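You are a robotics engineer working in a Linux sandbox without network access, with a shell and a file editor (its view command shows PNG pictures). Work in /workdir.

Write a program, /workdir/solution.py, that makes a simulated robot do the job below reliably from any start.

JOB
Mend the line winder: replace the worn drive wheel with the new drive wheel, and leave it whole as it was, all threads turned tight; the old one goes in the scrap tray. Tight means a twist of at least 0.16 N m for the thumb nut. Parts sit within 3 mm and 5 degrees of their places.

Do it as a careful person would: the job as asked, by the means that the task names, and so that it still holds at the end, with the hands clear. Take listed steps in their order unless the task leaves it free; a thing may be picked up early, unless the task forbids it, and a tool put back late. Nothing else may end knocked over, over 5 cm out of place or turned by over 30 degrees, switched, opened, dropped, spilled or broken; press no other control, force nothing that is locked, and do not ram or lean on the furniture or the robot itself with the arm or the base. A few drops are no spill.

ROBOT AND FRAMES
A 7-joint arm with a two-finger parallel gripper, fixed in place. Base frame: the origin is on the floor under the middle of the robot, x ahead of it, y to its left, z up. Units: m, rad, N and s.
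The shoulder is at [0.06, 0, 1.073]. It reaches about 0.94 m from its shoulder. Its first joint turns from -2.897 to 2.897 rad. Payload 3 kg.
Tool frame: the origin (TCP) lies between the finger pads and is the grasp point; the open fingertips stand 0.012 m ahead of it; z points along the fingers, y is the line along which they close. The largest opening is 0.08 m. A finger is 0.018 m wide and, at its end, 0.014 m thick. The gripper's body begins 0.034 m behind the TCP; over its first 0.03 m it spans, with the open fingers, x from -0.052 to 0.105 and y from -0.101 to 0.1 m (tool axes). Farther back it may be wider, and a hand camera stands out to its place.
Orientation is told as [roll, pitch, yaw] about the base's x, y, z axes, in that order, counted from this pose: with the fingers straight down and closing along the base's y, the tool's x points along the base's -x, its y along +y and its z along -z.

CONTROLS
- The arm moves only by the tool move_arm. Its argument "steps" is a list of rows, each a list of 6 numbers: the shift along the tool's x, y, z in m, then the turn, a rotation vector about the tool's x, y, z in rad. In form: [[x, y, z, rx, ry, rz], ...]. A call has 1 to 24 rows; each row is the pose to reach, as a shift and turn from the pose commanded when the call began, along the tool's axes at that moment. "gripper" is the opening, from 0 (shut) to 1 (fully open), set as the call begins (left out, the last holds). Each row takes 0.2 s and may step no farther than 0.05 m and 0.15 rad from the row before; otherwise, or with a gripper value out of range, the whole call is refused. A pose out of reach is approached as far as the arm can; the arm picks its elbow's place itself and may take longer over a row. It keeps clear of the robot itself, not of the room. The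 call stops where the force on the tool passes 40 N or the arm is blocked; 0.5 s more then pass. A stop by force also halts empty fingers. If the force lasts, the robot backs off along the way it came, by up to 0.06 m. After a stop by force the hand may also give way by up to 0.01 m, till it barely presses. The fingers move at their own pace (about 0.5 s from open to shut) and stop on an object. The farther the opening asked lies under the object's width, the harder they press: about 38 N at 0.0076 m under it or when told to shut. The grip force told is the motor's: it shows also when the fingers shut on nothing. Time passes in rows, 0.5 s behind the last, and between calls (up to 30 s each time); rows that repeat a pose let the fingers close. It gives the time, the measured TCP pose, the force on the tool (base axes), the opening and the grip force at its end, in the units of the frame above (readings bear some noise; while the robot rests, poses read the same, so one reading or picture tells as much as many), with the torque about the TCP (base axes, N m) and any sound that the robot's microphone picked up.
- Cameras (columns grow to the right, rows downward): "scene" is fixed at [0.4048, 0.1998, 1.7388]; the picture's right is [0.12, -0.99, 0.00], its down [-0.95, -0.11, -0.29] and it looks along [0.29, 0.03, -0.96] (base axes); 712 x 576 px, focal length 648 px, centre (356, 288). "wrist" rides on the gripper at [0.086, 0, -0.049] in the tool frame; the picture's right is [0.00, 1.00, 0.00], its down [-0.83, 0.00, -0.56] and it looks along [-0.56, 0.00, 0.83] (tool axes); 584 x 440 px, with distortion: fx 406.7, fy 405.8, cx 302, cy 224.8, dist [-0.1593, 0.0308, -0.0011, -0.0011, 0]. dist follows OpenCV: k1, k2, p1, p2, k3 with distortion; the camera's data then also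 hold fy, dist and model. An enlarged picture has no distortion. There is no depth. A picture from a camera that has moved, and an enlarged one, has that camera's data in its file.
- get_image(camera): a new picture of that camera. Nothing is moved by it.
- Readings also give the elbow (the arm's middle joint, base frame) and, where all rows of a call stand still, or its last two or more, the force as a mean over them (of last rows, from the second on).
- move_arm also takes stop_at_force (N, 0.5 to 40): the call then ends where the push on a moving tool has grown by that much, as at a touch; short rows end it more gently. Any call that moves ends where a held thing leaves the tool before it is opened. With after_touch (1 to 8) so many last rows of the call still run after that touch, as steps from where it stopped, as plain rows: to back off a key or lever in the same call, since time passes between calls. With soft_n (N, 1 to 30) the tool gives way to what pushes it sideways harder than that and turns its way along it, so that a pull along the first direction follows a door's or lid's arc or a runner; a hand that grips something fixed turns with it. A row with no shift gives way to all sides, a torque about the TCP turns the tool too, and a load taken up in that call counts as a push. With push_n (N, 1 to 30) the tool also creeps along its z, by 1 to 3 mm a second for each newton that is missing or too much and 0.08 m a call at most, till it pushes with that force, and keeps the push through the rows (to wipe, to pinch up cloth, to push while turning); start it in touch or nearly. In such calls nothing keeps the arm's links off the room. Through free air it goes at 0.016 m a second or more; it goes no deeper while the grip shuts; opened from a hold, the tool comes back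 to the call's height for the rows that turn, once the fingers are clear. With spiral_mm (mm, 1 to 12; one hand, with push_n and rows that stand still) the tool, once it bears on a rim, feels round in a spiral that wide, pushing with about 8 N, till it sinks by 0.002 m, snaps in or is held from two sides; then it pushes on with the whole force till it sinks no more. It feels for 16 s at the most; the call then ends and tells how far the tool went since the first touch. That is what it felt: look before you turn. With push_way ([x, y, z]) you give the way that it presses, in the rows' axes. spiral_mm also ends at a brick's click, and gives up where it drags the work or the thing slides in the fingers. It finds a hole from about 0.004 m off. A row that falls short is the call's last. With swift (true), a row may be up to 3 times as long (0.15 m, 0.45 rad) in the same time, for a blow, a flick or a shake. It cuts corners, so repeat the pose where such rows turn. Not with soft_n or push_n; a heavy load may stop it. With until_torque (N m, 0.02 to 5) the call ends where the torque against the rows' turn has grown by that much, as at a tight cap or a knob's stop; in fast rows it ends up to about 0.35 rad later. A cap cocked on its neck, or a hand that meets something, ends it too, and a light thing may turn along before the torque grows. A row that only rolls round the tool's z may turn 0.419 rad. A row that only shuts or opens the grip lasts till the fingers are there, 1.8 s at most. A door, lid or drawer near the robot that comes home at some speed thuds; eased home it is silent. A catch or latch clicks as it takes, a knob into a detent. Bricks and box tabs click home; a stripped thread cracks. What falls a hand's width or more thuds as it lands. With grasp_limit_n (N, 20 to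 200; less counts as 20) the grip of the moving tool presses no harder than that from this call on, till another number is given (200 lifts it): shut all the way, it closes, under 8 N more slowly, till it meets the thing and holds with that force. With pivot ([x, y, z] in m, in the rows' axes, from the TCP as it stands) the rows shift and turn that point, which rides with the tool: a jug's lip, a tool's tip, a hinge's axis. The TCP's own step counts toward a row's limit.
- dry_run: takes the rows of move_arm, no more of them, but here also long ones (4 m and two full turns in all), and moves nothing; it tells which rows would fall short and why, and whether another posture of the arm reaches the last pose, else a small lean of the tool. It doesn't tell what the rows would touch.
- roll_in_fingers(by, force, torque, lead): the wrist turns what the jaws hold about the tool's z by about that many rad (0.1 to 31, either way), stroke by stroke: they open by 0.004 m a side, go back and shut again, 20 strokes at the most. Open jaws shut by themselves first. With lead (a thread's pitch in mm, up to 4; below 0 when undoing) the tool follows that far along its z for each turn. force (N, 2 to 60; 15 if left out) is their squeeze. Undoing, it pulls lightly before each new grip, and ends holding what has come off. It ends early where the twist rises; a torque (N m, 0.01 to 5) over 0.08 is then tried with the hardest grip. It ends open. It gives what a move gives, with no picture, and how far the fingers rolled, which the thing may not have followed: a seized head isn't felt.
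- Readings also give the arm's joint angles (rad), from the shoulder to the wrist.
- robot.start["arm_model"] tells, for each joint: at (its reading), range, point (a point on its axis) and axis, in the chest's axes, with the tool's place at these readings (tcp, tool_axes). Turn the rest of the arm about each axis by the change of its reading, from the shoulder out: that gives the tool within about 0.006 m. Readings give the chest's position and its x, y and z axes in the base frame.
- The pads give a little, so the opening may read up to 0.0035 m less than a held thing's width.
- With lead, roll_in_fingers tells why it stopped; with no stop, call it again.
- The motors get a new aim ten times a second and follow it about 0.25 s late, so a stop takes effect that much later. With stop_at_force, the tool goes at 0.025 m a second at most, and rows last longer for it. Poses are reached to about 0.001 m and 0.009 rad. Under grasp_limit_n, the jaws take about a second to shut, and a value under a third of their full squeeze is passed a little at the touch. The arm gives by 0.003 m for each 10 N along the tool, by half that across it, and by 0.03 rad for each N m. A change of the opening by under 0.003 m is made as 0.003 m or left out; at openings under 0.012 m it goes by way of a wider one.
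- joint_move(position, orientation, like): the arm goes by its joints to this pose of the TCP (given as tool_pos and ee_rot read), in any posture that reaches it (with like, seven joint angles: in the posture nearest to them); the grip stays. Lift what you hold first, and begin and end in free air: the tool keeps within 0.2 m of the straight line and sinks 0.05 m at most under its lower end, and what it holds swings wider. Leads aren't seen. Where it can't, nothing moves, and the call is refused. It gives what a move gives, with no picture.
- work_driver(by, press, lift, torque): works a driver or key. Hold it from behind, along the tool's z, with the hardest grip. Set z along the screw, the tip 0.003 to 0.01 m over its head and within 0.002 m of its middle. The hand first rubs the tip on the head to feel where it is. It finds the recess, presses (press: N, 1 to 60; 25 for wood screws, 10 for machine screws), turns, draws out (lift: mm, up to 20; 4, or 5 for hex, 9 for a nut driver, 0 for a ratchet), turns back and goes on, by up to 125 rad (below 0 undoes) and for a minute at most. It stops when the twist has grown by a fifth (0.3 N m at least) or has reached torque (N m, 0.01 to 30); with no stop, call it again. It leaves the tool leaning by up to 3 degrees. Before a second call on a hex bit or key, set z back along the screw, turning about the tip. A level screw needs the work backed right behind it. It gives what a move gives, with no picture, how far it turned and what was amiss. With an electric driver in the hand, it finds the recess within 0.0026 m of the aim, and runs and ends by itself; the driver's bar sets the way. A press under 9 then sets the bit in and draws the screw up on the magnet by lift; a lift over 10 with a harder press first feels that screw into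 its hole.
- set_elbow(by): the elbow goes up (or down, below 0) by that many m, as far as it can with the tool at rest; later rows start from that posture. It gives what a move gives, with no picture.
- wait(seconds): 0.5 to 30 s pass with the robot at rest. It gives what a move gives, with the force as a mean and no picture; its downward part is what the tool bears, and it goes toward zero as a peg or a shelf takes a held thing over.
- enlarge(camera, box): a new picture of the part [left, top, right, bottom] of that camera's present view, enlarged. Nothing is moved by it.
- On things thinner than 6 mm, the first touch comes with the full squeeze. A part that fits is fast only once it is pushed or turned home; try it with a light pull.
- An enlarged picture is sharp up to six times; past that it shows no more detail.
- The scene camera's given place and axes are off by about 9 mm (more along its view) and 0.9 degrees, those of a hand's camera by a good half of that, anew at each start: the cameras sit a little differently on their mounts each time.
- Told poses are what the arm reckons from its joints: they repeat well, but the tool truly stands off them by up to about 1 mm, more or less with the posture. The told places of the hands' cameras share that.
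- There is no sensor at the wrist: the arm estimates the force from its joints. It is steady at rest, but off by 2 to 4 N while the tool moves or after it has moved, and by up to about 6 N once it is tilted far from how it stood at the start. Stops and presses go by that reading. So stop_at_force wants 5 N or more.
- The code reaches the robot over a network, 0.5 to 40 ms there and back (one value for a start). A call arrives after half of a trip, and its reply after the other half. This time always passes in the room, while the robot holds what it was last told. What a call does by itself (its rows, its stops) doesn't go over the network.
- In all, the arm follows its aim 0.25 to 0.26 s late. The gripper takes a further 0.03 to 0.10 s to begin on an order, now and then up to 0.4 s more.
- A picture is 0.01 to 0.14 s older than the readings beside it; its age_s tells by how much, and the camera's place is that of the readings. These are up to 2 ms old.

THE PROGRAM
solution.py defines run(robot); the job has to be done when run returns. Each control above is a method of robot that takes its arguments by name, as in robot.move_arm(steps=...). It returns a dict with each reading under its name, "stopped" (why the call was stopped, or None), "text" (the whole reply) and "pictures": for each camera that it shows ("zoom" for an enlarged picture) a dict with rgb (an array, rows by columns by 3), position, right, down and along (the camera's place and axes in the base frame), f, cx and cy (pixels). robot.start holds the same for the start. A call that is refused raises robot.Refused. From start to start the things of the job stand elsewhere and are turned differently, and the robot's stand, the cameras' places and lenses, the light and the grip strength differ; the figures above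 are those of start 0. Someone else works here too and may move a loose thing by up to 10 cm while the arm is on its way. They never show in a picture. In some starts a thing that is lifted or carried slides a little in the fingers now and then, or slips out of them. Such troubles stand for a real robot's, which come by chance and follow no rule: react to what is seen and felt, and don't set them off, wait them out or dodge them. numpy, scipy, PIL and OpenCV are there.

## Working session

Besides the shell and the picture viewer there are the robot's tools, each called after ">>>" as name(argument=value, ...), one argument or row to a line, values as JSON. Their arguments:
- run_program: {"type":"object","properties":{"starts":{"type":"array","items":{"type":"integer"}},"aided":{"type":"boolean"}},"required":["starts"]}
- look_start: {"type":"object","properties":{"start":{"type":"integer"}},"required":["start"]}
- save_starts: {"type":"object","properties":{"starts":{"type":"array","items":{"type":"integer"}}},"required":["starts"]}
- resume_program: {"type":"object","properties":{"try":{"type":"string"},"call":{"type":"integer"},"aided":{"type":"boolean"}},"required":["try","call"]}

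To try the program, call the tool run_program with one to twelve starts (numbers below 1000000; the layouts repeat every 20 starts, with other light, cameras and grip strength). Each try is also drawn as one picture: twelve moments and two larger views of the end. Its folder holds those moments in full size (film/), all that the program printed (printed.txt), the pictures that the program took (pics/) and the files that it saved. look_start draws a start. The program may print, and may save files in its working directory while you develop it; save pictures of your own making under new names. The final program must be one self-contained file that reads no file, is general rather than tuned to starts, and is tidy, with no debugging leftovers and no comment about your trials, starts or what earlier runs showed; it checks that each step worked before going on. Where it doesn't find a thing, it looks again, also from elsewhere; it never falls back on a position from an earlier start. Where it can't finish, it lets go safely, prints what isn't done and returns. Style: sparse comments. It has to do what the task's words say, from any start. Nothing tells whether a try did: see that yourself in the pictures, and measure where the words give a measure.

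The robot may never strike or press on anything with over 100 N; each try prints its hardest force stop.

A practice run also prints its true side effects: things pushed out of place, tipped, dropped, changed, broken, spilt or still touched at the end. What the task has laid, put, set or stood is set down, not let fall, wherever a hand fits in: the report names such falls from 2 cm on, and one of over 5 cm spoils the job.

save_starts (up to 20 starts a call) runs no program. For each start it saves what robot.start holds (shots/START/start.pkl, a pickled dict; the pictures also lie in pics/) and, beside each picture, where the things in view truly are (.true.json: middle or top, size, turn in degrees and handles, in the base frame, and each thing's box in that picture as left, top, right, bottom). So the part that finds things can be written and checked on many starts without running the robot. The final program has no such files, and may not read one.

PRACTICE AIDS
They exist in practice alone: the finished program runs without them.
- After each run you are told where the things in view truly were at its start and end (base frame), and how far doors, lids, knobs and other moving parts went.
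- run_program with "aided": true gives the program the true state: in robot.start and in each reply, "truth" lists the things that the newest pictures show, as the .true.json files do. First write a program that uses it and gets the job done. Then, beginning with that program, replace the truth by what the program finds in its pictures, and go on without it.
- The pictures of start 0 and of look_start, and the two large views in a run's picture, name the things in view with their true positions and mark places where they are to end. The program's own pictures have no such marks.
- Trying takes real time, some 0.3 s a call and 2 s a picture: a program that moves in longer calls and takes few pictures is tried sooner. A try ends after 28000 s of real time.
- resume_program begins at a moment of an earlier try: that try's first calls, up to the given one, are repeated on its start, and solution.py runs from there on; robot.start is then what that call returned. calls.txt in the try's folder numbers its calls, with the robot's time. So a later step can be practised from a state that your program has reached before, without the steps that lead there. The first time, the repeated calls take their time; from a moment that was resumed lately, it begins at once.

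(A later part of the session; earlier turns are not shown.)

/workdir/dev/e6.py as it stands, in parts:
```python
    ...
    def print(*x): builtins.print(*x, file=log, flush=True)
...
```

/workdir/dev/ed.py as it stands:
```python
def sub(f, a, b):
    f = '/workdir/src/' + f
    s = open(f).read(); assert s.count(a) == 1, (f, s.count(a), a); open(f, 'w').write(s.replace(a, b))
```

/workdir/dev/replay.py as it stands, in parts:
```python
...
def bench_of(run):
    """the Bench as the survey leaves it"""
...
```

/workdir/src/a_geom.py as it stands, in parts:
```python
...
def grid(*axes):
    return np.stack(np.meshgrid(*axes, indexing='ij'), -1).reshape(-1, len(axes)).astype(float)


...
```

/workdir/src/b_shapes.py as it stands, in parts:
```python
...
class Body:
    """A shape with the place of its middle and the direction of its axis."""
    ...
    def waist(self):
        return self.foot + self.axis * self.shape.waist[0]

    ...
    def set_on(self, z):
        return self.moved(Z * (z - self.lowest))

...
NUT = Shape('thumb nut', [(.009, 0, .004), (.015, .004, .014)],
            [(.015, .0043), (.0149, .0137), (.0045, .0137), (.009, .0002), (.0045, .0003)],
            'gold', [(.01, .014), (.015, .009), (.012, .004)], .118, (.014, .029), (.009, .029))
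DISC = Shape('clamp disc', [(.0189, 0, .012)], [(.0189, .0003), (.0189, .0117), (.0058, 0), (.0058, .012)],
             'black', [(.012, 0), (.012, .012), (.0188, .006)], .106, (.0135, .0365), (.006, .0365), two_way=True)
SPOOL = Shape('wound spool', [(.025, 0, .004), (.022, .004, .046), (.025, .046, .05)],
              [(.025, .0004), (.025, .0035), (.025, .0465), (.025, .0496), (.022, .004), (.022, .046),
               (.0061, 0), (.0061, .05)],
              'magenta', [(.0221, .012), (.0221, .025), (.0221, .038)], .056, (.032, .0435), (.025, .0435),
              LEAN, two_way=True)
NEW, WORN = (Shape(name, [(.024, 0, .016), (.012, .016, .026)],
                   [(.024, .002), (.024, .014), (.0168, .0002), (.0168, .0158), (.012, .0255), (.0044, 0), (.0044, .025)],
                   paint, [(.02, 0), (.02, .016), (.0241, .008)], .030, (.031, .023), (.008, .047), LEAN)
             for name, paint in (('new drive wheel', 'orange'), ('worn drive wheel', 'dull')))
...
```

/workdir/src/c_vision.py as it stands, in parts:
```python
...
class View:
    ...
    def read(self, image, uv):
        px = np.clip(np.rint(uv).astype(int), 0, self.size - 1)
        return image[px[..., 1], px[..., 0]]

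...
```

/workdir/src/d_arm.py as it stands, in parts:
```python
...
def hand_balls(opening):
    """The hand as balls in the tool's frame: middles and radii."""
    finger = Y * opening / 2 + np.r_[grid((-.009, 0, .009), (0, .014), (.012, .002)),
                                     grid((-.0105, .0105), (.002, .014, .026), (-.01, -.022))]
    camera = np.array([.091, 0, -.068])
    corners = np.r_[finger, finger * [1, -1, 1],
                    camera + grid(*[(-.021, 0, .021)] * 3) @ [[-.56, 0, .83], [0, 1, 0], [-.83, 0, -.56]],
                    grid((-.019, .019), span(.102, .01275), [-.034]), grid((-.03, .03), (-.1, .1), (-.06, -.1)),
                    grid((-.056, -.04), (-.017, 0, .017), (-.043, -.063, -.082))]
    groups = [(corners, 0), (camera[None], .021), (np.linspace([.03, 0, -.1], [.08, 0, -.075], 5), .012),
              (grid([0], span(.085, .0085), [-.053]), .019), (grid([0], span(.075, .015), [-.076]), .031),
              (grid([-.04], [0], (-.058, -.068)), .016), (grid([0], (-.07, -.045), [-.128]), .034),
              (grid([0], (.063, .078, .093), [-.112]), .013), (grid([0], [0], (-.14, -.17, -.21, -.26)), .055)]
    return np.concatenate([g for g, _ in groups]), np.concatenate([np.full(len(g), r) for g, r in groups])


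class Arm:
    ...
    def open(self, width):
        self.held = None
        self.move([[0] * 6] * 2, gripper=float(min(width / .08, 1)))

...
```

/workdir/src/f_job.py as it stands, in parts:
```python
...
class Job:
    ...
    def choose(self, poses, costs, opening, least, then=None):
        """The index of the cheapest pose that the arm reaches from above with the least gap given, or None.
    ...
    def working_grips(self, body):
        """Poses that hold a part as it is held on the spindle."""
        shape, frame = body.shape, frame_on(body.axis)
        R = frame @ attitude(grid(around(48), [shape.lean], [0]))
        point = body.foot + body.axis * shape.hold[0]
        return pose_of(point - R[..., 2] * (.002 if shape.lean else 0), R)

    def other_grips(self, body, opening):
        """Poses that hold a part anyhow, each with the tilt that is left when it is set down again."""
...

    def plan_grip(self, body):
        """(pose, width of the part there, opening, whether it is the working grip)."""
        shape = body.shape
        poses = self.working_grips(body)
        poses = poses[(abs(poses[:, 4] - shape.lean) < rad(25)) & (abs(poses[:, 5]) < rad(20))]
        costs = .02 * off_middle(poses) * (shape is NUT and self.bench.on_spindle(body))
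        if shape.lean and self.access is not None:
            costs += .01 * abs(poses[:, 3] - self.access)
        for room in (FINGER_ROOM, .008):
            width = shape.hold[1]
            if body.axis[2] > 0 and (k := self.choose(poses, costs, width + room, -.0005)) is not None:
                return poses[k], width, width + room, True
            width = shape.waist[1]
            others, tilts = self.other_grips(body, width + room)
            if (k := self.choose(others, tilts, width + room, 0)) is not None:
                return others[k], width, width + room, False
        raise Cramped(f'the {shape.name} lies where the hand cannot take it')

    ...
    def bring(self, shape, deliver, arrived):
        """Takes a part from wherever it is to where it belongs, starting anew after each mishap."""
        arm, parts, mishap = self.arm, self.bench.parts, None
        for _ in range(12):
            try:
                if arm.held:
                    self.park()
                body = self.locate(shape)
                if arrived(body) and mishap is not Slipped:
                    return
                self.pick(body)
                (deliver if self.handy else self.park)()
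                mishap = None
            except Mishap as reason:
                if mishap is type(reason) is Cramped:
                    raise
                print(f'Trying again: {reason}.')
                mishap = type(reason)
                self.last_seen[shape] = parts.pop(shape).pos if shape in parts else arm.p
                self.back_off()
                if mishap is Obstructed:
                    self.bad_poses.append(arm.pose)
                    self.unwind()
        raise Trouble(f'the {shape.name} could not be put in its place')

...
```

View /workdir/runs/023_start217/film.png

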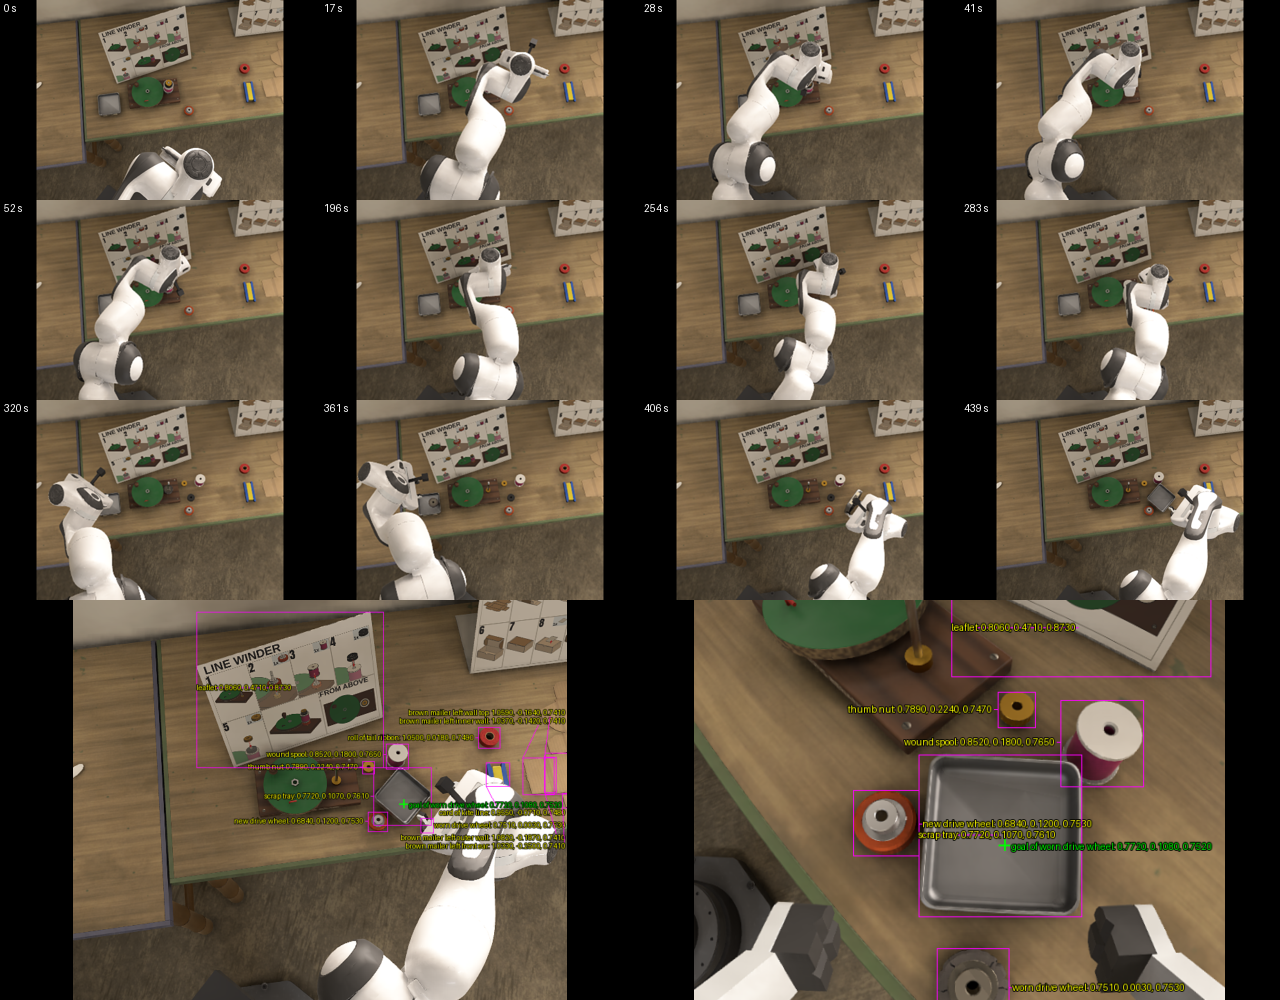

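```bash
cd /workdir; for s in 220 224 226 235; do echo == $s; n=$(grep -n DROP runs/023_start$s/log.txt | cut -d: -f1); sed -n "$((n)),\$p" runs/023_start$s/log.txt | grep -v "match ->\|look_for_tray\|find_tray\|candidates" | cut -c1-190; done; sed -n 45,74p runs/023_start224/log.txt | grep -v "match ->\|look_for_tray\|find_tray\|candidates" | cut -c1-190
```

```text
== 220
  359 #113    DROP ('worn drive wheel', False) from [0.500 0.495 0.868] rel spindle [-0.238 0.193 0.127] tilt 0
  361 #114    ! move_arm [0.5011, 0.4964, 0.854] [0.0, 0.754, 2.271] F [-0.8, -3.0, 1.3] T [0.24, 0.09, 0.25] w 0.0527 ['heard: thud']
  361 #114  scrap RAISED Slipped test drop
  361 #114  back_off
  362 #115  search worn drive wheel
  364 #118    examine worn [0.5014 0.4955 0.7559] tilt 2 err[-0.6 0.5 -1.1] ttilt 0
  370 #124    examine -> (0.6897, worn [0.5011 0.4953 0.7578] tilt 0 err[-0.9 0.3 0.8] ttilt 0)
  370 #124  search -> worn [0.5011 0.4953 0.7578] tilt 0 err[-0.9 0.3 0.8] ttilt 0
  374 #127  pick worn [0.5011 0.4953 0.7578] tilt 0 err[-0.9 0.3 0.8] ttilt 0
  374 #128    plan_grip -> ([0.500 0.496 0.777 2.225 0.750 -0.000], 0.0230, 0.0450, True)
  389 #141  scrap
  394 #145    ! move_arm [0.5005, 0.4966, 0.7779] [-0.002, 0.746, 2.269] F [-2.8, -2.7, -1.0] T [0.18, -0.05, 0.32] w 0.0227 ["stopped in row 9: the force on the tool changed by as much as w
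  395 #146    ! move_arm [0.5004, 0.4966, 0.7779] [-0.002, 0.746, 2.269] F [-1.0, -2.8, -0.6] T [0.14, 0.08, 0.24] w 0.0227 ["stopped in row 3: the force on the tool changed by as much as wa
  395 #146    lower -> -0.0001
  401 #152  withdraw
  403 #153  END
== 224
  457 #151    DROP ('worn drive wheel', False) from [0.467 0.318 0.870] rel spindle [-0.237 0.195 0.130] tilt 0
  458 #152  scrap RAISED Slipped test drop
  458 #152  back_off
  460 #153  search worn drive wheel
  462 #156    examine worn [0.4668 0.3181 0.7559] tilt 1 err[0.8 0.1 -1.1] ttilt 0
  468 #162    examine -> (0.7504, worn [0.4662 0.3180 0.7577] tilt 0 err[0.2 0.0 0.7] ttilt 0)
  468 #162  search -> worn [0.4662 0.3180 0.7577] tilt 0 err[0.2 0.0 0.7] ttilt 0
  473 #165  pick worn [0.4662 0.3180 0.7577] tilt 0 err[0.2 0.0 0.7] ttilt 0
  473 #166    plan_grip -> ([0.465 0.319 0.777 2.487 0.750 0.000], 0.0230, 0.0450, True)
  488 #179  scrap
  493 #183    ! move_arm [0.4666, 0.3198, 0.7782] [0.007, 0.754, 2.449] F [-0.4, 1.7, -0.2] T [-0.15, -0.29, 0.17] w 0.0226 ["stopped in row 9: the force on the tool changed by as much as wa
  494 #184    ! move_arm [0.4665, 0.3197, 0.7782] [0.007, 0.754, 2.449] F [-0.8, 1.7, 0.0] T [-0.15, -0.31, 0.13] w 0.0226 ["stopped in row 3: the force on the tool changed by as much as was
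  494 #184    lower -> -0.0012
  499 #190  withdraw
  501 #191  END
== 226
  352 #113    DROP ('worn drive wheel', False) from [0.655 0.286 0.902] rel spindle [-0.155 0.127 0.162] tilt 0
  353 #114    ! move_arm [0.6263, 0.3097, 0.9225] [0.0, 0.756, 2.175] F [0.0, -0.6, -1.8] T [-0.14, -0.21, -0.14] w 0.0525 ['heard: thud']
  353 #114  scrap RAISED Slipped test drop
  353 #114  back_off
  354 #115  search worn drive wheel
  356 #118    examine worn [0.5608 0.3184 0.7690] tilt 92 err[0.8 -0.6 1.0] ttilt 90
  362 #124    examine -> (0.6372, worn [0.5600 0.3182 0.7682] tilt 90 err[-0.0 -0.8 0.2] ttilt 90)
  362 #124  search -> worn [0.5600 0.3182 0.7682] tilt 90 err[-0.0 -0.8 0.2] ttilt 90
  366 #127  pick worn [0.5600 0.3182 0.7682] tilt 90 err[-0.0 -0.8 0.2] ttilt 90
  366 #128    plan_grip -> ([0.563 0.321 0.772 0.862 -0.604 -0.320], 0.0470, 0.0690, False)
  375 #131    Q5 [0.38, 0.508, 0.11, 2.063, -2.231, 0.162, 1.892]
  376 #133    Q5 [0.354, 0.51, 0.134, 2.065, -2.224, 0.168, 1.873]
  377 #134    Q5 [0.328, 0.51, 0.164, 2.073, -2.208, 0.188, 1.845]
  379 #135    Q5 [0.15, 0.628, 0.354, 2.058, -2.286, 0.307, 1.833]
  380 #137    Q5 [0.152, 0.63, 0.353, 2.053, -2.281, 0.305, 1.827]
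  382 #138    Q5 [0.084, 0.698, 0.422, 2.037, -2.321, 0.353, 1.822]
  384 #139    Q5 [0.087, 0.695, 0.417, 2.037, -2.306, 0.347, 1.806]
  385 #140    Q5 [0.089, 0.632, 0.414, 2.065, -2.244, 0.314, 1.765]
  385 #141  park
  397 #146    ! move_arm [0.6794, 0.4181, 0.7546] [0.002, 0.873, 2.274] F [0.4, -0.2, 0.1] T [-0.04, -0.03, -0.03] w 0.0473 ["stopped in row 8: the force on the tool changed by as much as wa
  398 #147    ! move_arm [0.6792, 0.4181, 0.7546] [0.002, 0.874, 2.274] F [-0.7, -0.7, 0.9] T [-0.02, -0.08, 0.05] w 0.0473 ["stopped in row 3: the force on the tool changed by as much as wa
  398 #147    lower -> -0.0003
  404 #153  pick worn [0.6829 0.4137 0.7532] tilt 0 err[-0.1 -0.3 0.2] ttilt 0
  404 #154    plan_grip -> ([0.682 0.415 0.773 2.094 0.750 0.000], 0.0230, 0.0450, True)
  420 #167  scrap
  427 #171    ! move_arm [0.5685, 0.3656, 0.7766] [0.003, 0.747, 2.271] F [-0.6, -0.9, -0.6] T [-0.05, -0.16, -0.12] w 0.0227 ["stopped in row 8: the force on the tool changed by as much as 
  428 #172    ! move_arm [0.5685, 0.3656, 0.7766] [0.005, 0.747, 2.271] F [-0.8, -1.2, 0.2] T [-0.06, -0.14, -0.09] w 0.0227 ["stopped in row 4: the force on the tool changed by as much as w
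  428 #172    lower -> -0.0002
  434 #178  withdraw
  436 #179  END
== 235
  355 #115    DROP ('worn drive wheel', False) from [0.664 0.209 0.902] rel spindle [-0.145 0.120 0.162] tilt 0
  356 #116    ! move_arm [0.6356, 0.2323, 0.9216] [-0.001, 0.745, 2.152] F [-0.3, 1.0, 0.4] T [-0.02, -0.26, 0.33] w 0.0526 ['heard: thud']
  356 #116  scrap RAISED Slipped test drop
  356 #116  back_off
  357 #117  search worn drive wheel
  359 #120    examine worn [0.5764 0.3044 0.7571] tilt 179 err[0.4 0.4 0.1] ttilt 180
  366 #126    examine -> (0.7155, worn [0.5759 0.3052 0.7572] tilt 180 err[-0.1 1.2 0.2] ttilt 180)
  366 #126  search -> worn [0.5759 0.3052 0.7572] tilt 180 err[-0.1 1.2 0.2] ttilt 180
  371 #129  pick worn [0.5759 0.3052 0.7572] tilt 180 err[-0.1 1.2 0.2] ttilt 180
  371 #130    plan_grip -> ([0.575 0.304 0.764 0.785 -0.576 -0.000], 0.0470, 0.0690, False)
  384 #138  pick RAISED Mishap the worn drive wheel is not where it was
  384 #138  back_off
  385 #139  search worn drive wheel
  390 #142    examine worn [0.5756 0.3047 0.7572] tilt 179 err[-0.4 0.7 0.2] ttilt 180
  400 #149    examine -> (0.7474, worn [0.5760 0.3049 0.7572] tilt 180 err[0.0 0.9 0.2] ttilt 180)
  400 #149  search -> worn [0.5760 0.3049 0.7572] tilt 180 err[0.0 0.9 0.2] ttilt 180
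  404 #152  withdraw
  406 #153  END
  385 #104  pick worn [0.7038 0.1234 0.7837] tilt 0 err[-0.2 -0.6 0.7] ttilt 0
  385 #105    plan_grip -> ([0.702 0.124 0.803 2.880 0.750 0.000], 0.0230, 0.0450, True)
  404 #113    Q5 [0.696, 0.744, -0.616, 1.847, -1.937, -0.002, -0.593]
  405 #115    Q5 [0.684, 0.737, -0.595, 1.847, -1.972, 0.016, -0.564]
  406 #116    Q5 [0.71, 0.747, -0.63, 1.854, -1.911, 0.0, -0.611]
  407 #117    Q5 [0.644, 0.766, -0.543, 1.824, -2.023, 0.045, -0.511]
  409 #118    Q5 [0.644, 0.766, -0.543, 1.824, -2.023, 0.045, -0.51]
  413 #119    ! move_arm [0.7018, 0.1235, 0.9008] [-0.003, 0.754, 2.876] F [-0.7, 1.5, -1.2] T [-0.03, -0.44, -0.01] w 0.0 ['stopped in row 20: the held thing left the tool; the commanded po
  414 #120  pick RAISED Slipped the worn drive wheel slipped from the fingers
  414 #120  back_off
  415 #121  search worn drive wheel
  418 #124    examine worn [0.7035 0.1239 0.7811] tilt 0 err[-0.5 -0.1 -1.9] ttilt 0
  424 #130    examine -> (0.7749, worn [0.7038 0.1234 0.7827] tilt 1 err[-0.2 -0.6 -0.3] ttilt 0)
  424 #130  search -> worn [0.7038 0.1234 0.7827] tilt 1 err[-0.2 -0.6 -0.3] ttilt 0
  430 #133  pick worn [0.7038 0.1234 0.7827] tilt 1 err[-0.2 -0.6 -0.3] ttilt 0
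  430 #134    plan_grip -> ([0.703 0.124 0.802 2.758 0.732 0.013], 0.0230, 0.0450, True)
  452 #148  scrap
  457 #151    DROP ('worn drive wheel', False) from [0.467 0.318 0.870] rel spindle [-0.237 0.195 0.130] tilt 0
```

```bash
cd /workdir; ls runs/023_start224; cat dev/falls.py | head -30; for s in 220 221 224 226 229 235; do echo == $s; cat runs/023_start$s/printed.txt | tail -5; done; grep -n -A3 DROP runs/023_start{221,229,232,233,238}/log.txt | grep -v "RAISED\|back_off" | cut -c1-220; grep -n "  search ->" runs/023_start{221,229,232,233,238}/log.txt | cut -c1-200
```

```text
calls.txt
film
film.png
log.txt
pics
printed.txt
shots.pkl
solution.py
import glob,re,sys,numpy as np
for r in sorted(glob.glob(sys.argv[1])):
    try: L=open(r+'/log.txt').read().split('\n')
    except: continue
    cal=[l for l in L if 'calibrate -> (True' in l]
    if not cal: continue
    m=re.search(r'True, \[(.*?)\], \[(.*?)\]',cal[0]); sp,cr=(np.array(m[k].split(),float) for k in (1,2))
    a=(cr-sp)/np.linalg.norm(cr-sp); b=np.cross(a,[0,0,1]); b*=np.sign(b@sp)
    uv=lambda p:'u%.3f v%.3f h%.3f'%((p-sp)@a,(p-sp)@b,p[2]-sp[2])
    last=-9
    for i,l in enumerate(L):
        if 'RAISED' in l and 'slipped' in l and i>last+3:
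            last=i
            at=[x for x in L[max(i-3,0):i] if '! move_arm' in x]; p=np.array(re.search(r'move_arm \[(.*?)\]',at[-1])[1].split(','),float) if at else sp
            e=[x for x in L[i:] if 'search -> ' in x]
            q=re.search(r'-> (\w+) \[(.*?)\] tilt (\d+)',e[0]) if e else None
            print(r[5:],l.split()[0],l.split('the ')[1][:10],'at',uv(p),'->',(uv(np.array(q[2].split(),float)),q[3]) if q else None)
== 220
Trying again: test drop.
The line winder is mended.
== 221
Trying again: test drop.
The line winder is mended.
== 224
Trying again: the worn drive wheel slipped from the fingers.
Trying again: test drop.
The line winder is mended.
== 226
Trying again: test drop.
The line winder is mended.
== 229
Trying again: test drop.
The line winder is mended.
== 235
Trying again: test drop.
Trying again: the worn drive wheel is not where it was.
The line winder is mended.
runs/023_start221/log.txt:47:  368 #117    DROP ('worn drive wheel', False) from [0.466 0.460 0.833] rel spindle [-0.237 0.195 0.093] tilt 0
runs/023_start221/log.txt-50-  370 #119  search worn drive wheel
--
runs/023_start229/log.txt:52:  346 #113    DROP ('worn drive wheel', False) from [0.657 0.232 0.902] rel spindle [-0.046 0.038 0.162] tilt 0
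runs/023_start229/log.txt-53-  348 #114    ! move_arm [0.6296, 0.2542, 0.9217] [0.0, 0.744, 2.747] F [-0.6, -2.0, -1.7] T [0.15, -0.3, -0.03] w 0.0525 ['heard: thud']
--
runs/023_start232/log.txt:47:  348 #111    DROP ('worn drive wheel', False) from [0.612 0.334 0.904] rel spindle [-0.127 0.104 0.164] tilt 0
runs/023_start232/log.txt-48-  350 #112    ! move_arm [0.5828, 0.3572, 0.9211] [0.006, 0.752, 2.555] F [-1.6, -1.1, -0.1] T [0.08, -0.23, 0.3] w 0.0527 ['heard: thud']
--
runs/023_start233/log.txt:47:  347 #110    DROP ('worn drive wheel', False) from [0.603 0.342 0.902] rel spindle [-0.137 0.112 0.161] tilt 0
runs/023_start233/log.txt-48-  348 #111    ! move_arm [0.5745, 0.3663, 0.9226] [0.002, 0.747, 2.135] F [2.0, 0.2, -0.8] T [0.1, 0.05, -0.3] w 0.0525 ['heard: thud']
--
runs/023_start238/log.txt:47:  362 #113    DROP ('worn drive wheel', False) from [0.613 0.198 0.902] rel spindle [-0.091 0.075 0.161] tilt 0
runs/023_start238/log.txt-50-  364 #115  search worn drive wheel
runs/023_start221/log.txt:55:  379 #128  search -> worn [0.4663 0.4598 0.7573] tilt 0 err[-0.7 -0.2 0.3] ttilt 0
runs/023_start229/log.txt:61:  361 #125  search -> worn [0.6582 0.2329 0.7980] tilt 0 err[-0.8 -0.1 -1.0] ttilt 0
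runs/023_start232/log.txt:56:  358 #122  search -> worn [0.6116 0.3342 0.7980] tilt 0 err[-0.4 0.2 -1.0] ttilt 0
runs/023_start233/log.txt:56:  358 #121  search -> worn [0.6021 0.3414 0.7991] tilt 0 err[0.1 0.4 0.1] ttilt 0
runs/023_start238/log.txt:55:  372 #124  search -> worn [0.4829 0.1871 0.7542] tilt 0 err[0.9 -0.9 1.2] ttilt 0
```

```bash
cd /workdir; python3 - <<'E'
exec(open('dev/ed.py').read())
sub('d_arm.py', "grid((-.009, 0, .009), (0, .014), (.012, .002)),", "grid((-.009, 0, .009), (0, .007, .014), (.012, .002)),")
sub('f_job.py', '''    def plan_grip(self, body):
''', '''    def choose_grip(self, poses, costs, width, room, least):
        """Like choose, among the poses in which the fingers shut on nothing but the part."""
        gaps = [self.gaps(poses, width + left).min(1) for left in np.arange(.006, room, .008)]
        free = np.flatnonzero(np.min(gaps, 0) > least) if len(poses) else ()
        k = self.choose(poses[free], costs[free], width + room, least) if len(free) else None
        return None if k is None else poses[free[k]]

    def plan_grip(self, body):
''')
sub('f_job.py', '''            if body.axis[2] > 0 and (k := self.choose(poses, costs, width + room, -.0005)) is not None:
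                return poses[k], width, width + room, True
            width = shape.waist[1]
            others, tilts = self.other_grips(body, width + room)
            if (k := self.choose(others, tilts, width + room, 0)) is not None:
                return others[k], width, width + room, False
''', '''            if body.axis[2] > 0 and (pose := self.choose_grip(poses, costs, width, room, -.0005)) is not None:
                return pose, width, width + room, True
            width = shape.waist[1]
            if (pose := self.choose_grip(*self.other_grips(body, width + room), width, room, 0)) is not None:
                return pose, width, width + room, False
''')
sub('f_job.py', "if arrived(body) and mishap is not Slipped:", "if arrived(body) and not (mishap is Slipped and body.upright):")
E
ls dev; cat dev/t23.py | head -60
```

```text
base.py
cal0.pkl
cal8.pkl
cramp.py
data.py
drop.py
drop3.py
drop4.py
e0.npy
e1.npy
e1.py
e2.py
e3.py
e4.py
e5.py
e6.py
ed.py
falls.py
flip.py
last.py
lg
lib.py
lq
meas.py
meas2.py
mont.py
mounts0.pkl
mounts1.pkl
replay.py
rolls.py
s1.py
s2.py
scores.py
sh.py
src_013
src_old
t1.py
t10.py
t11.py
t12.py
t13.py
t14.py
t15.py
t16.py
t17.py
t18.py
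t19.py
t2.py
t20.py
t21.py
t22.py
t23.py
t3.py
t4.py
t5.py
t6.py
t7.py
t8.py
t9.py
trace.py
undo.py
vis.py
where.py
exec(open('dev/replay.py').read())
ims=[]
for run in sorted(glob.glob('runs/020_*'))[:6]:
    job=bench_of(run); B=job.bench; S=shots(run)[:10]
    V=[view(h,f,job.mount) for h,f in S]
    for v in V: v.tint=job.tint
    knob=B.fixtures[-1]; a=unit(flat(knob.pos-B.crank.pos)); b=np.cross(Z,a)
    st=span(.08,.001); res=[]
    for h in (.045,.048,.051,.054,.057,.06):
        P=flat(B.crank.pos)+Z*(B.level+h)+st[:,None,None]*a+st[None,:,None]*b
        red=np.nan_to_num(share(V,P,'orange',B.bodies()))
        i,j=np.nonzero((red>.6)&(norm(flat(P-B.crank.pos))<.07)); res.append('%d:%s'%(h*1e3,(len(i),round(st[i].mean()*1e3),round(st[j].mean()*1e3)) if len(i) else '-'))
    print(run[-3:],'knob angle %.0f'%np.degrees(bearing(a)-bearing(B.along)),*res)
    if len(ims)<2:
        for v in (V[0],V[3]):
            c=v.project(B.crank.pos); ims.append(cv2.resize(cv2.getRectSubPix(v.rgb,(260,220),tuple(map(float,np.clip(c,(130,110),(454,330))))),None,fx=2,fy=2))
sheet(ims,2)
```

```bash
cd /workdir; cat dev/replay.py | head -50; cat > dev/t24.py <<'E'
exec(open('dev/replay.py').read())
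import scipy; print(scipy.__version__)
job=bench_of('runs/023_start217'); B=job.bench
print('empty', job.gaps(np.zeros((0,6)), .03).shape)
def rep(body):
    sh=body.shape; P=job.working_grips(body); w=sh.hold[1]
    g=np.min([job.gaps(P,w+l).min(1) for l in np.arange(.006,.022,.008)],0); g0=job.gaps(P,w+.022).min(1)
    print(sh.name,'open ok',(g0>-.0005).sum(),'both ok',((g>-.0005)&(g0>-.0005)).sum(),'min sweep gap among open-ok %.4f'%g[g0>-.0005].min())
B.parts.pop(NEW,None)
for s in (NUT,DISC,SPOOL,WORN):
    rep(B.parts[s]); del B.parts[s]
for s in (NUT,DISC,SPOOL,WORN):
    B.parts[s]=Body(s,B.spindle-.15*B.along).set_on(B.level); rep(B.parts[s]); del B.parts[s]
b=B.parts[WORN]=Body(WORN,np.array([.4839,.4481,.7565]),-Z)
P=np.array([[0.483,0.447,0.763,0.785,-0.576,0]])
print(B.tray.pos,[job.gaps(P,.047+l).min(1) for l in (.006,.014,.022)])
E
python3 dev/t24.py
```

```text
exec(open('dev/data.py').read().split('M={')[0]); exec('def shots'+open('dev/data.py').read().split('def shots')[1].split('def items')[0])
import re
def bench_of(run):
    """the Bench as the survey leaves it"""
    S=shots(run); log=open(run+'/log.txt').read()
    m=re.search(r'#(\d+) +calibrate -> \(True, \[(.*?)\], \[(.*?)\]',log)
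    n=int(m[1]); mount=S[-1][0]['mount']; tint=S[-1][0]['tint']
    V=[view(h,f,mount) for h,f in S if h['call']<=n]
    for v in V: v.tint=tint
    V=V[-10:]
    job=Job.__new__(Job); job.arm=type('A',(),dict(mount=mount))()
    sp,cr=(np.array(m[k].split(),float) for k in (2,3))
    good,sp,cr=job.calibrate(V,sp,cr)
    b=job.bench=Bench(sp,cr); b.find_knob(V); b.find_tray(V[:3],b.bodies()); b.find_card(V[:4]); b.map_room(V[:4])
    job.mount=job.arm.mount; job.tint=tint
    return job
def examines(run):
    """(shape, guess, shots) of each examine"""
    S=shots(run); L=open(run+'/log.txt').read().split('\n')
    for i,l in enumerate(L):
        m=re.search(r'#(\d+) +examine (\w+) \[(.*?)\] tilt (\d+)',l)
        if not m: continue
        e=[re.search(r'#(\d+) +examine ->',x) for x in L[i:]]; e=[x for x in e if x]
        if not e: continue
        shape=[s for k,s in SHAPES.items() if k.startswith(m[2])][0]
        yield shape,np.array(m[3].split(),float),[x for x in S if int(m[1])<x[0]['call']<=int(e[0][1])]
1.16.1
empty (0, 17)
thumb nut open ok 48 both ok 48 min sweep gap among open-ok 0.0020
clamp disc open ok 48 both ok 48 min sweep gap among open-ok 0.0015
wound spool open ok 48 both ok 48 min sweep gap among open-ok 0.0018
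worn drive wheel open ok 48 both ok 48 min sweep gap among open-ok 0.0015
thumb nut open ok 48 both ok 48 min sweep gap among open-ok 0.0020
clamp disc open ok 48 both ok 48 min sweep gap among open-ok 0.0015
wound spool open ok 38 both ok 38 min sweep gap among open-ok -0.0000
worn drive wheel open ok 37 both ok 37 min sweep gap among open-ok 0.0008
[0.4647 0.4595 0.752 ] [array([0.0003]), array([-0.0013]), array([0.0013])]
```

```bash
cd /workdir; python3 - <<'E'
exec(open('dev/ed.py').read())
sub('f_job.py', '''        """Like choose, among the poses in which the fingers shut on nothing but the part."""
        gaps = [self.gaps(poses, width + left).min(1) for left in np.arange(.006, room, .008)]
        free = np.flatnonzero(np.min(gaps, 0) > least) if len(poses) else ()
        k = self.choose(poses[free], costs[free], width + room, least) if len(free) else None
        return None if k is None else poses[free[k]]
''', '''        """The best of the poses in which the fingers shut on nothing but the part, or None."""
        free = np.min([self.gaps(poses, width + left).min(1) for left in np.arange(.006, room, .008)], 0) > least
        k = self.choose(poses[free], costs[free], width + room, least)
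        return None if k is None else poses[free][k]
''')
E
cat >> dev/t24.py <<'E'
job.arm.pose=np.zeros(6); job.bad_poses=[]
print('empty', job.choose_grip(np.zeros((0,6)),np.zeros(0),.047,.022,0))
E
python3 dev/t24.py | tail -2
cat > dev/first4.py <<'E'
_plan = Job.plan
Job.plan = lambda self, *a: _plan(self, *a)[:4]
E
cat src/*.py dev/trace.py > solution.py
```

```text
[0.4647 0.4595 0.752 ] [array([0.0003]), array([-0.0013]), array([0.0013])]
empty None
```

>>> run_program(
  starts=[224,240,241,243,245,247,248,250,251,254,256,259],
  aided=true,
)

```text
start 224: the program ran to its end; ended at 709 s after 251 calls; force stops 0; side effects: none; picture: runs/024_start224/film.png
truly, at the start (base frame, m): new drive wheel middle [0.739, -0.014, 0.753], turned 135.0 degrees; wound spool middle [0.704, 0.124, 0.821], turned -45.0 degrees; clamp disc middle [0.704, 0.124, 0.852], turned -45.0 degrees; thumb nut middle [0.704, 0.124, 0.865], turned -45.0 degrees; worn drive wheel middle [0.704, 0.124, 0.783], turned -45.0 degrees; scrap top [0.467, 0.318, 0.744], turned -45.0 degrees; scrap tray middle [0.467, 0.318, 0.752], turned -45.0 degrees
truly, at the end (base frame, m): new drive wheel middle [0.704, 0.124, 0.783], turned -78.0 degrees; wound spool middle [0.704, 0.123, 0.821], turned 40.0 degrees; clamp disc middle [0.704, 0.124, 0.852], turned -2.0 degrees; thumb nut middle [0.704, 0.124, 0.865], turned -61.0 degrees; worn drive wheel middle [0.466, 0.318, 0.757], turned -69.0 degrees; scrap top [0.467, 0.318, 0.744], turned -45.0 degrees; leaflet middle [0.849, 0.362, 0.873], turned -42.0 degrees; scrap tray middle [0.467, 0.318, 0.752], turned -45.0 degrees
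truly, parts that move: brown mailer left inner wall turns from 90 (shut) to 0 (open) degrees: -0 at the start, -0 to -0 on the way, -0 at the end; brown mailer left wall top turns from 90 (shut) to 0 (open) degrees: -0 at the start, -0 to -0 on the way, -0 at the end
The line winder is mended.

start 240: the program ran to its end; ended at 724 s after 246 calls; force stops 0; side effects: none; picture: runs/024_start240/film.png
truly, at the start (base frame, m): new drive wheel middle [0.895, 0.111, 0.753], turned -135.0 degrees; wound spool middle [0.739, 0.301, 0.821], turned -45.0 degrees; clamp disc middle [0.739, 0.301, 0.852], turned -45.0 degrees; thumb nut middle [0.739, 0.301, 0.865], turned -45.0 degrees; worn drive wheel middle [0.739, 0.301, 0.783], turned -45.0 degrees; scrap top [0.502, 0.495, 0.744], turned -45.0 degrees; scrap tray middle [0.502, 0.495, 0.752], turned -45.0 degrees
truly, at the end (base frame, m): new drive wheel middle [0.738, 0.301, 0.783], turned -117.0 degrees; wound spool middle [0.738, 0.301, 0.821], turned 3.0 degrees; clamp disc middle [0.739, 0.3, 0.852], turned -126.0 degrees; thumb nut middle [0.739, 0.301, 0.865], turned 157.0 degrees; worn drive wheel middle [0.503, 0.496, 0.757], turned -28.0 degrees; scrap top [0.502, 0.495, 0.744], turned -45.0 degrees; leaflet middle [0.877, 0.602, 0.873], turned -35.0 degrees; scrap tray middle [0.502, 0.495, 0.752], turned -45.0 degrees
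truly, parts that move: brown mailer left inner wall turns from 90 (shut) to 0 (open) degrees: -0 at the start, -0 to -0 on the way, -0 at the end; brown mailer left wall top turns from 90 (shut) to 0 (open) degrees: -0 at the start, -0 to -0 on the way, -0 at the end; brown mailer left outer wall turns from 90 (shut) to 0 (open) degrees: -0 at the start, -0 to -0 on the way, -0 at the end; brown mailer left back ear turns from 90 (shut) to 0 (open) degrees: 0 at the start, 0 to 0 on the way, 0 at the end; brown mailer left front ear turns from 90 (shut) to 0 (open) degrees: -0 at the start, -0 to -0 on the way, -0 at the end; brown mailer left lid wing turns from 90 (shut) to 0 (open) degrees: 0 at the start, 0 to 0 on the way, 0 at the end
The line winder is mended.

start 241: the program ran to its end; ended at 721 s after 268 calls; force stops 0; side effects: none; picture: runs/024_start241/film.png
truly, at the start (base frame, m): new drive wheel middle [0.825, 0.054, 0.753], turned 24.0 degrees; wound spool middle [0.704, 0.265, 0.821], turned -45.0 degrees; clamp disc middle [0.704, 0.265, 0.852], turned -45.0 degrees; thumb nut middle [0.704, 0.265, 0.865], turned -45.0 degrees; worn drive wheel middle [0.704, 0.265, 0.783], turned -45.0 degrees; scrap top [0.467, 0.46, 0.744], turned -45.0 degrees; scrap tray middle [0.467, 0.46, 0.752], turned -45.0 degrees
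truly, at the end (base frame, m): new drive wheel middle [0.703, 0.265, 0.783], turned 19.0 degrees; wound spool middle [0.704, 0.265, 0.821], turned 76.0 degrees; clamp disc middle [0.704, 0.265, 0.852], turned -7.0 degrees; thumb nut middle [0.704, 0.265, 0.865], turned 130.0 degrees; worn drive wheel middle [0.466, 0.46, 0.757], turned -70.0 degrees; leaflet middle [0.799, 0.429, 0.873], turned -44.0 degrees; scrap tray middle [0.467, 0.46, 0.752], turned -45.0 degrees
Trying again: the arm fell short.
The line winder is mended.

start 243: the program ran to its end; ended at 680 s after 248 calls; force stops 0; side effects: none; picture: runs/024_start243/film.png
truly, at the start (base frame, m): new drive wheel middle [0.477, 0.551, 0.753], turned -114.0 degrees; wound spool middle [0.315, 0.583, 0.821], turned -45.0 degrees; clamp disc middle [0.315, 0.583, 0.852], turned -45.0 degrees; thumb nut middle [0.315, 0.583, 0.865], turned -45.0 degrees; worn drive wheel middle [0.315, 0.583, 0.783], turned -45.0 degrees; scrap top [0.078, 0.778, 0.744], turned -45.0 degrees
truly, at the end (base frame, m): new drive wheel middle [0.314, 0.584, 0.783], turned -148.0 degrees; wound spool middle [0.314, 0.584, 0.821], turned 14.0 degrees; clamp disc middle [0.315, 0.583, 0.852], turned -38.0 degrees; thumb nut middle [0.315, 0.583, 0.865], turned -100.0 degrees; leaflet middle [0.35, 0.854, 0.873], turned -39.0 degrees
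The line winder is mended.

start 245: the program ran to its end; ended at 714 s after 274 calls; force stops 0; side effects: none; picture: runs/024_start245/film.png
truly, at the start (base frame, m): new drive wheel middle [0.757, 0.164, 0.753], turned -57.0 degrees; wound spool middle [0.668, 0.23, 0.821], turned -45.0 degrees; clamp disc middle [0.668, 0.23, 0.852], turned -45.0 degrees; thumb nut middle [0.668, 0.23, 0.865], turned -45.0 degrees; worn drive wheel middle [0.668, 0.23, 0.783], turned -45.0 degrees; scrap top [0.431, 0.424, 0.744], turned -45.0 degrees
truly, at the end (base frame, m): new drive wheel middle [0.668, 0.229, 0.783], turned -47.0 degrees; wound spool middle [0.668, 0.23, 0.821], turned -175.0 degrees; clamp disc middle [0.668, 0.23, 0.852], turned -90.0 degrees; thumb nut middle [0.668, 0.23, 0.865], turned -110.0 degrees; worn drive wheel middle [0.43, 0.424, 0.757], turned -39.0 degrees; scrap top [0.431, 0.424, 0.744], turned -45.0 degrees; leaflet middle [0.886, 0.408, 0.873], turned -60.0 degrees; scrap tray middle [0.431, 0.424, 0.752], turned -45.0 degrees
Trying again: the worn drive wheel slipped from the fingers.
The line winder is mended.

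start 247: the program ran to its end; ended at 699 s after 253 calls; force stops 0; side effects: none; picture: runs/024_start247/film.png
truly, at the start (base frame, m): new drive wheel middle [0.925, 0.076, 0.753], turned 43.0 degrees; wound spool middle [0.774, 0.194, 0.821], turned -45.0 degrees; clamp disc middle [0.774, 0.194, 0.852], turned -45.0 degrees; thumb nut middle [0.774, 0.194, 0.865], turned -45.0 degrees; worn drive wheel middle [0.774, 0.194, 0.783], turned -45.0 degrees; scrap top [0.537, 0.389, 0.744], turned -45.0 degrees; scrap tray middle [0.537, 0.389, 0.752], turned -45.0 degrees
truly, at the end (base frame, m): new drive wheel middle [0.774, 0.195, 0.783], turned 38.0 degrees; wound spool middle [0.774, 0.195, 0.821], turned -3.0 degrees; clamp disc middle [0.774, 0.195, 0.852], turned -127.0 degrees; thumb nut middle [0.774, 0.194, 0.865], turned -70.0 degrees; worn drive wheel middle [0.537, 0.391, 0.757], turned -20.0 degrees; scrap top [0.538, 0.389, 0.744], turned -45.0 degrees; leaflet middle [0.988, 0.448, 0.873], turned -30.0 degrees; scrap tray middle [0.538, 0.389, 0.752], turned -45.0 degrees
The line winder is mended.

start 248: the program ran to its end; ended at 700 s after 247 calls; force stops 0; side effects: none; picture: runs/024_start248/film.png
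truly, at the start (base frame, m): new drive wheel middle [0.805, 0.077, 0.753], turned -48.0 degrees; wound spool middle [0.668, 0.23, 0.821], turned -45.0 degrees; clamp disc middle [0.668, 0.23, 0.852], turned -45.0 degrees; thumb nut middle [0.668, 0.23, 0.865], turned -45.0 degrees; worn drive wheel middle [0.668, 0.23, 0.783], turned -45.0 degrees; scrap top [0.431, 0.424, 0.744], turned -45.0 degrees
truly, at the end (base frame, m): new drive wheel middle [0.668, 0.23, 0.783], turned -16.0 degrees; wound spool middle [0.668, 0.23, 0.821], turned 104.0 degrees; clamp disc middle [0.668, 0.23, 0.852], turned -47.0 degrees; thumb nut middle [0.668, 0.23, 0.865], turned 143.0 degrees; worn drive wheel middle [0.432, 0.424, 0.757], turned -48.0 degrees; scrap top [0.431, 0.424, 0.744], turned -45.0 degrees; leaflet middle [0.876, 0.445, 0.873], turned -32.0 degrees; scrap tray middle [0.431, 0.424, 0.752], turned -45.0 degrees
truly, parts that move: brown mailer left inner wall turns from 90 (shut) to 0 (open) degrees: -0 at the start, -0 to -0 on the way, -0 at the end; brown mailer left wall top turns from 90 (shut) to 0 (open) degrees: -0 at the start, -0 to -0 on the way, -0 at the end; brown mailer left outer wall turns from 90 (shut) to 0 (open) degrees: -0 at the start, -0 to -0 on the way, -0 at the end; brown mailer left back ear turns from 90 (shut) to 0 (open) degrees: 0 at the start, 0 to 0 on the way, 0 at the end; brown mailer left front ear turns from 90 (shut) to 0 (open) degrees: -0 at the start, -0 to -0 on the way, -0 at the end; brown mailer left lid wing turns from 90 (shut) to 0 (open) degrees: 0 at the start, 0 to 0 on the way, 0 at the end
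The line winder is mended.

start 250: the program ran to its end; ended at 705 s after 267 calls; force stops 0; side effects: none; picture: runs/024_start250/film.png
truly, at the start (base frame, m): new drive wheel middle [0.806, 0.105, 0.753], turned 119.0 degrees; wound spool middle [0.633, 0.194, 0.821], turned -45.0 degrees; clamp disc middle [0.633, 0.194, 0.852], turned -45.0 degrees; thumb nut middle [0.633, 0.194, 0.865], turned -45.0 degrees; worn drive wheel middle [0.633, 0.194, 0.783], turned -45.0 degrees; scrap top [0.396, 0.389, 0.744], turned -45.0 degrees; scrap tray middle [0.396, 0.389, 0.752], turned -45.0 degrees
truly, at the end (base frame, m): new drive wheel middle [0.633, 0.195, 0.783], turned 152.0 degrees; wound spool middle [0.633, 0.195, 0.821], turned 114.0 degrees; clamp disc middle [0.633, 0.195, 0.852], turned -50.0 degrees; thumb nut middle [0.633, 0.194, 0.865], turned 122.0 degrees; leaflet middle [0.724, 0.539, 0.873], turned -30.0 degrees; scrap tray middle [0.396, 0.389, 0.752], turned -45.0 degrees
truly, parts that move: brown mailer left inner wall turns from 90 (shut) to 0 (open) degrees: -0 at the start, -0 to -0 on the way, -0 at the end; brown mailer left wall top turns from 90 (shut) to 0 (open) degrees: -0 at the start, -0 to -0 on the way, -0 at the end; brown mailer left back ear turns from 90 (shut) to 0 (open) degrees: 0 at the start, 0 to 0 on the way, 0 at the end; brown mailer left outer wall turns from 90 (shut) to 0 (open) degrees: -0 at the start, -0 to -0 on the way, -0 at the end; brown mailer left lid wing turns from 90 (shut) to 0 (open) degrees: 0 at the start, 0 to 0 on the way, 0 at the end
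Trying again: the worn drive wheel slipped from the fingers.
The line winder is mended.

start 251: the program ran to its end; ended at 724 s after 266 calls; force stops 0; side effects: none; picture: runs/024_start251/film.png
truly, at the start (base frame, m): new drive wheel middle [0.856, 0.107, 0.753], turned 142.0 degrees; wound spool middle [0.739, 0.23, 0.821], turned -45.0 degrees; clamp disc middle [0.739, 0.23, 0.852], turned -45.0 degrees; thumb nut middle [0.739, 0.23, 0.865], turned -45.0 degrees; worn drive wheel middle [0.739, 0.23, 0.783], turned -45.0 degrees; scrap top [0.502, 0.424, 0.744], turned -45.0 degrees
truly, at the end (base frame, m): new drive wheel middle [0.739, 0.23, 0.783], turned 107.0 degrees; wound spool middle [0.738, 0.23, 0.821], turned 85.0 degrees; clamp disc middle [0.739, 0.23, 0.852], turned -54.0 degrees; thumb nut middle [0.739, 0.23, 0.865], turned -74.0 degrees; worn drive wheel middle [0.503, 0.425, 0.757], turned -20.0 degrees; scrap top [0.502, 0.424, 0.744], turned -45.0 degrees; leaflet middle [0.788, 0.499, 0.873], turned -46.0 degrees; scrap tray middle [0.502, 0.424, 0.752], turned -45.0 degrees
Trying again: the fingers missed the wound spool.
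The line winder is mended.

start 254: the program ran to its end; ended at 682 s after 241 calls; force stops 0; side effects: none; picture: runs/024_start254/film.png
truly, at the start (base frame, m): new drive wheel middle [0.776, 0.028, 0.753], turned 34.0 degrees; wound spool middle [0.704, 0.194, 0.821], turned -45.0 degrees; clamp disc middle [0.704, 0.194, 0.852], turned -45.0 degrees; thumb nut middle [0.704, 0.194, 0.865], turned -45.0 degrees; worn drive wheel middle [0.704, 0.194, 0.783], turned -45.0 degrees; scrap top [0.467, 0.389, 0.744], turned -45.0 degrees
truly, at the end (base frame, m): new drive wheel middle [0.703, 0.195, 0.783], turned -170.0 degrees; wound spool middle [0.704, 0.195, 0.821], turned 1.0 degrees; clamp disc middle [0.703, 0.195, 0.852], turned -51.0 degrees; thumb nut middle [0.704, 0.194, 0.865], turned -50.0 degrees; leaflet middle [0.807, 0.412, 0.873], turned -29.0 degrees; scrap tray middle [0.467, 0.389, 0.752], turned -45.0 degrees
The line winder is mended.

start 256: the program ran to its end; ended at 733 s after 273 calls; force stops 0; side effects: none; picture: runs/024_start256/film.png
truly, at the start (base frame, m): new drive wheel middle [0.711, 0.045, 0.753], turned -102.0 degrees; wound spool middle [0.845, 0.124, 0.821], turned -45.0 degrees; clamp disc middle [0.845, 0.124, 0.852], turned -45.0 degrees; thumb nut middle [0.845, 0.124, 0.865], turned -45.0 degrees; worn drive wheel middle [0.845, 0.124, 0.783], turned -45.0 degrees; scrap top [0.608, 0.318, 0.744], turned -45.0 degrees
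truly, at the end (base frame, m): new drive wheel middle [0.845, 0.124, 0.783], turned -47.0 degrees; wound spool middle [0.846, 0.124, 0.821], turned 0.0 degrees; clamp disc middle [0.845, 0.124, 0.852], turned -76.0 degrees; thumb nut middle [0.845, 0.124, 0.865], turned -15.0 degrees; worn drive wheel middle [0.609, 0.319, 0.757], turned -28.0 degrees; leaflet middle [1.042, 0.206, 0.873], turned -54.0 degrees; scrap tray middle [0.608, 0.318, 0.752], turned -45.0 degrees
truly, parts that move: brown mailer left inner wall turns from 90 (shut) to 0 (open) degrees: -0 at the start, -0 to -0 on the way, -0 at the end; brown mailer left wall top turns from 90 (shut) to 0 (open) degrees: -0 at the start, -0 to -0 on the way, -0 at the end; brown mailer left outer wall turns from 90 (shut) to 0 (open) degrees: -0 at the start, -0 to -0 on the way, -0 at the end
Trying again: the thumb nut slipped from the fingers.
The line winder is mended.

start 259: the program ran to its end; ended at 421 s after 154 calls; force stops 0; side effects: none; picture: runs/024_start259/film.png
truly, at the start (base frame, m): new drive wheel middle [0.907, 0.148, 0.753], turned 155.0 degrees; wound spool middle [0.81, 0.23, 0.821], turned -45.0 degrees; clamp disc middle [0.81, 0.23, 0.852], turned -45.0 degrees; thumb nut middle [0.81, 0.23, 0.865], turned -45.0 degrees; worn drive wheel middle [0.81, 0.23, 0.783], turned -45.0 degrees; scrap top [0.573, 0.424, 0.744], turned -45.0 degrees
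truly, at the end (base frame, m): new drive wheel middle [0.907, 0.148, 0.753], turned 155.0 degrees; wound spool middle [0.74, 0.144, 0.765], turned -53.0 degrees; thumb nut middle [0.952, 0.08, 0.755], turned 19.0 degrees; worn drive wheel middle [0.573, 0.424, 0.757], turned -13.0 degrees; scrap top [0.573, 0.424, 0.744], turned -45.0 degrees; card of kite line middle [1.061, -0.106, 0.748], turned 41.0 degrees; roll of tail ribbon middle [1.156, -0.018, 0.749], turned -45.0 degrees; brown mailer left inner wall middle [1.143, -0.177, 0.741], turned to -0.0 degrees (shut 90.0, open 0.0); brown mailer left wall top middle [1.165, -0.2, 0.741], turned to -0.0 degrees (shut 90.0, open 0.0); leaflet middle [0.992, 0.496, 0.873], turned -46.0 degrees; brown mailer left outer wall middle [1.188, -0.222, 0.741], turned to -0.0 degrees (shut 90.0, open 0.0)
truly, parts that move: brown mailer left inner wall turns from 90 (shut) to 0 (open) degrees: -0 at the start, -0 to -0 on the way, -0 at the end; brown mailer left wall top turns from 90 (shut) to 0 (open) degrees: -0 at the start, -0 to -0 on the way, -0 at the end; brown mailer left outer wall turns from 90 (shut) to 0 (open) degrees: -0 at the start, -0 to -0 on the way, -0 at the end; brown mailer left back ear turns from 90 (shut) to 0 (open) degrees: 0 at the start, 0 to 0 on the way, 0 at the end
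Trying again: the thumb nut slipped from the fingers.
Trying again: the thumb nut lies where the hand cannot take it.
Making room: the thumb nut lies where the hand cannot take it.
Trying again: the thumb nut lies where the hand cannot take it.
Giving up: the thumb nut lies where the hand cannot take it. Not done: fetch the thumb nut, put the new drive wheel on, put the wound spool on, put the clamp disc on, turn the thumb nut tight.
```

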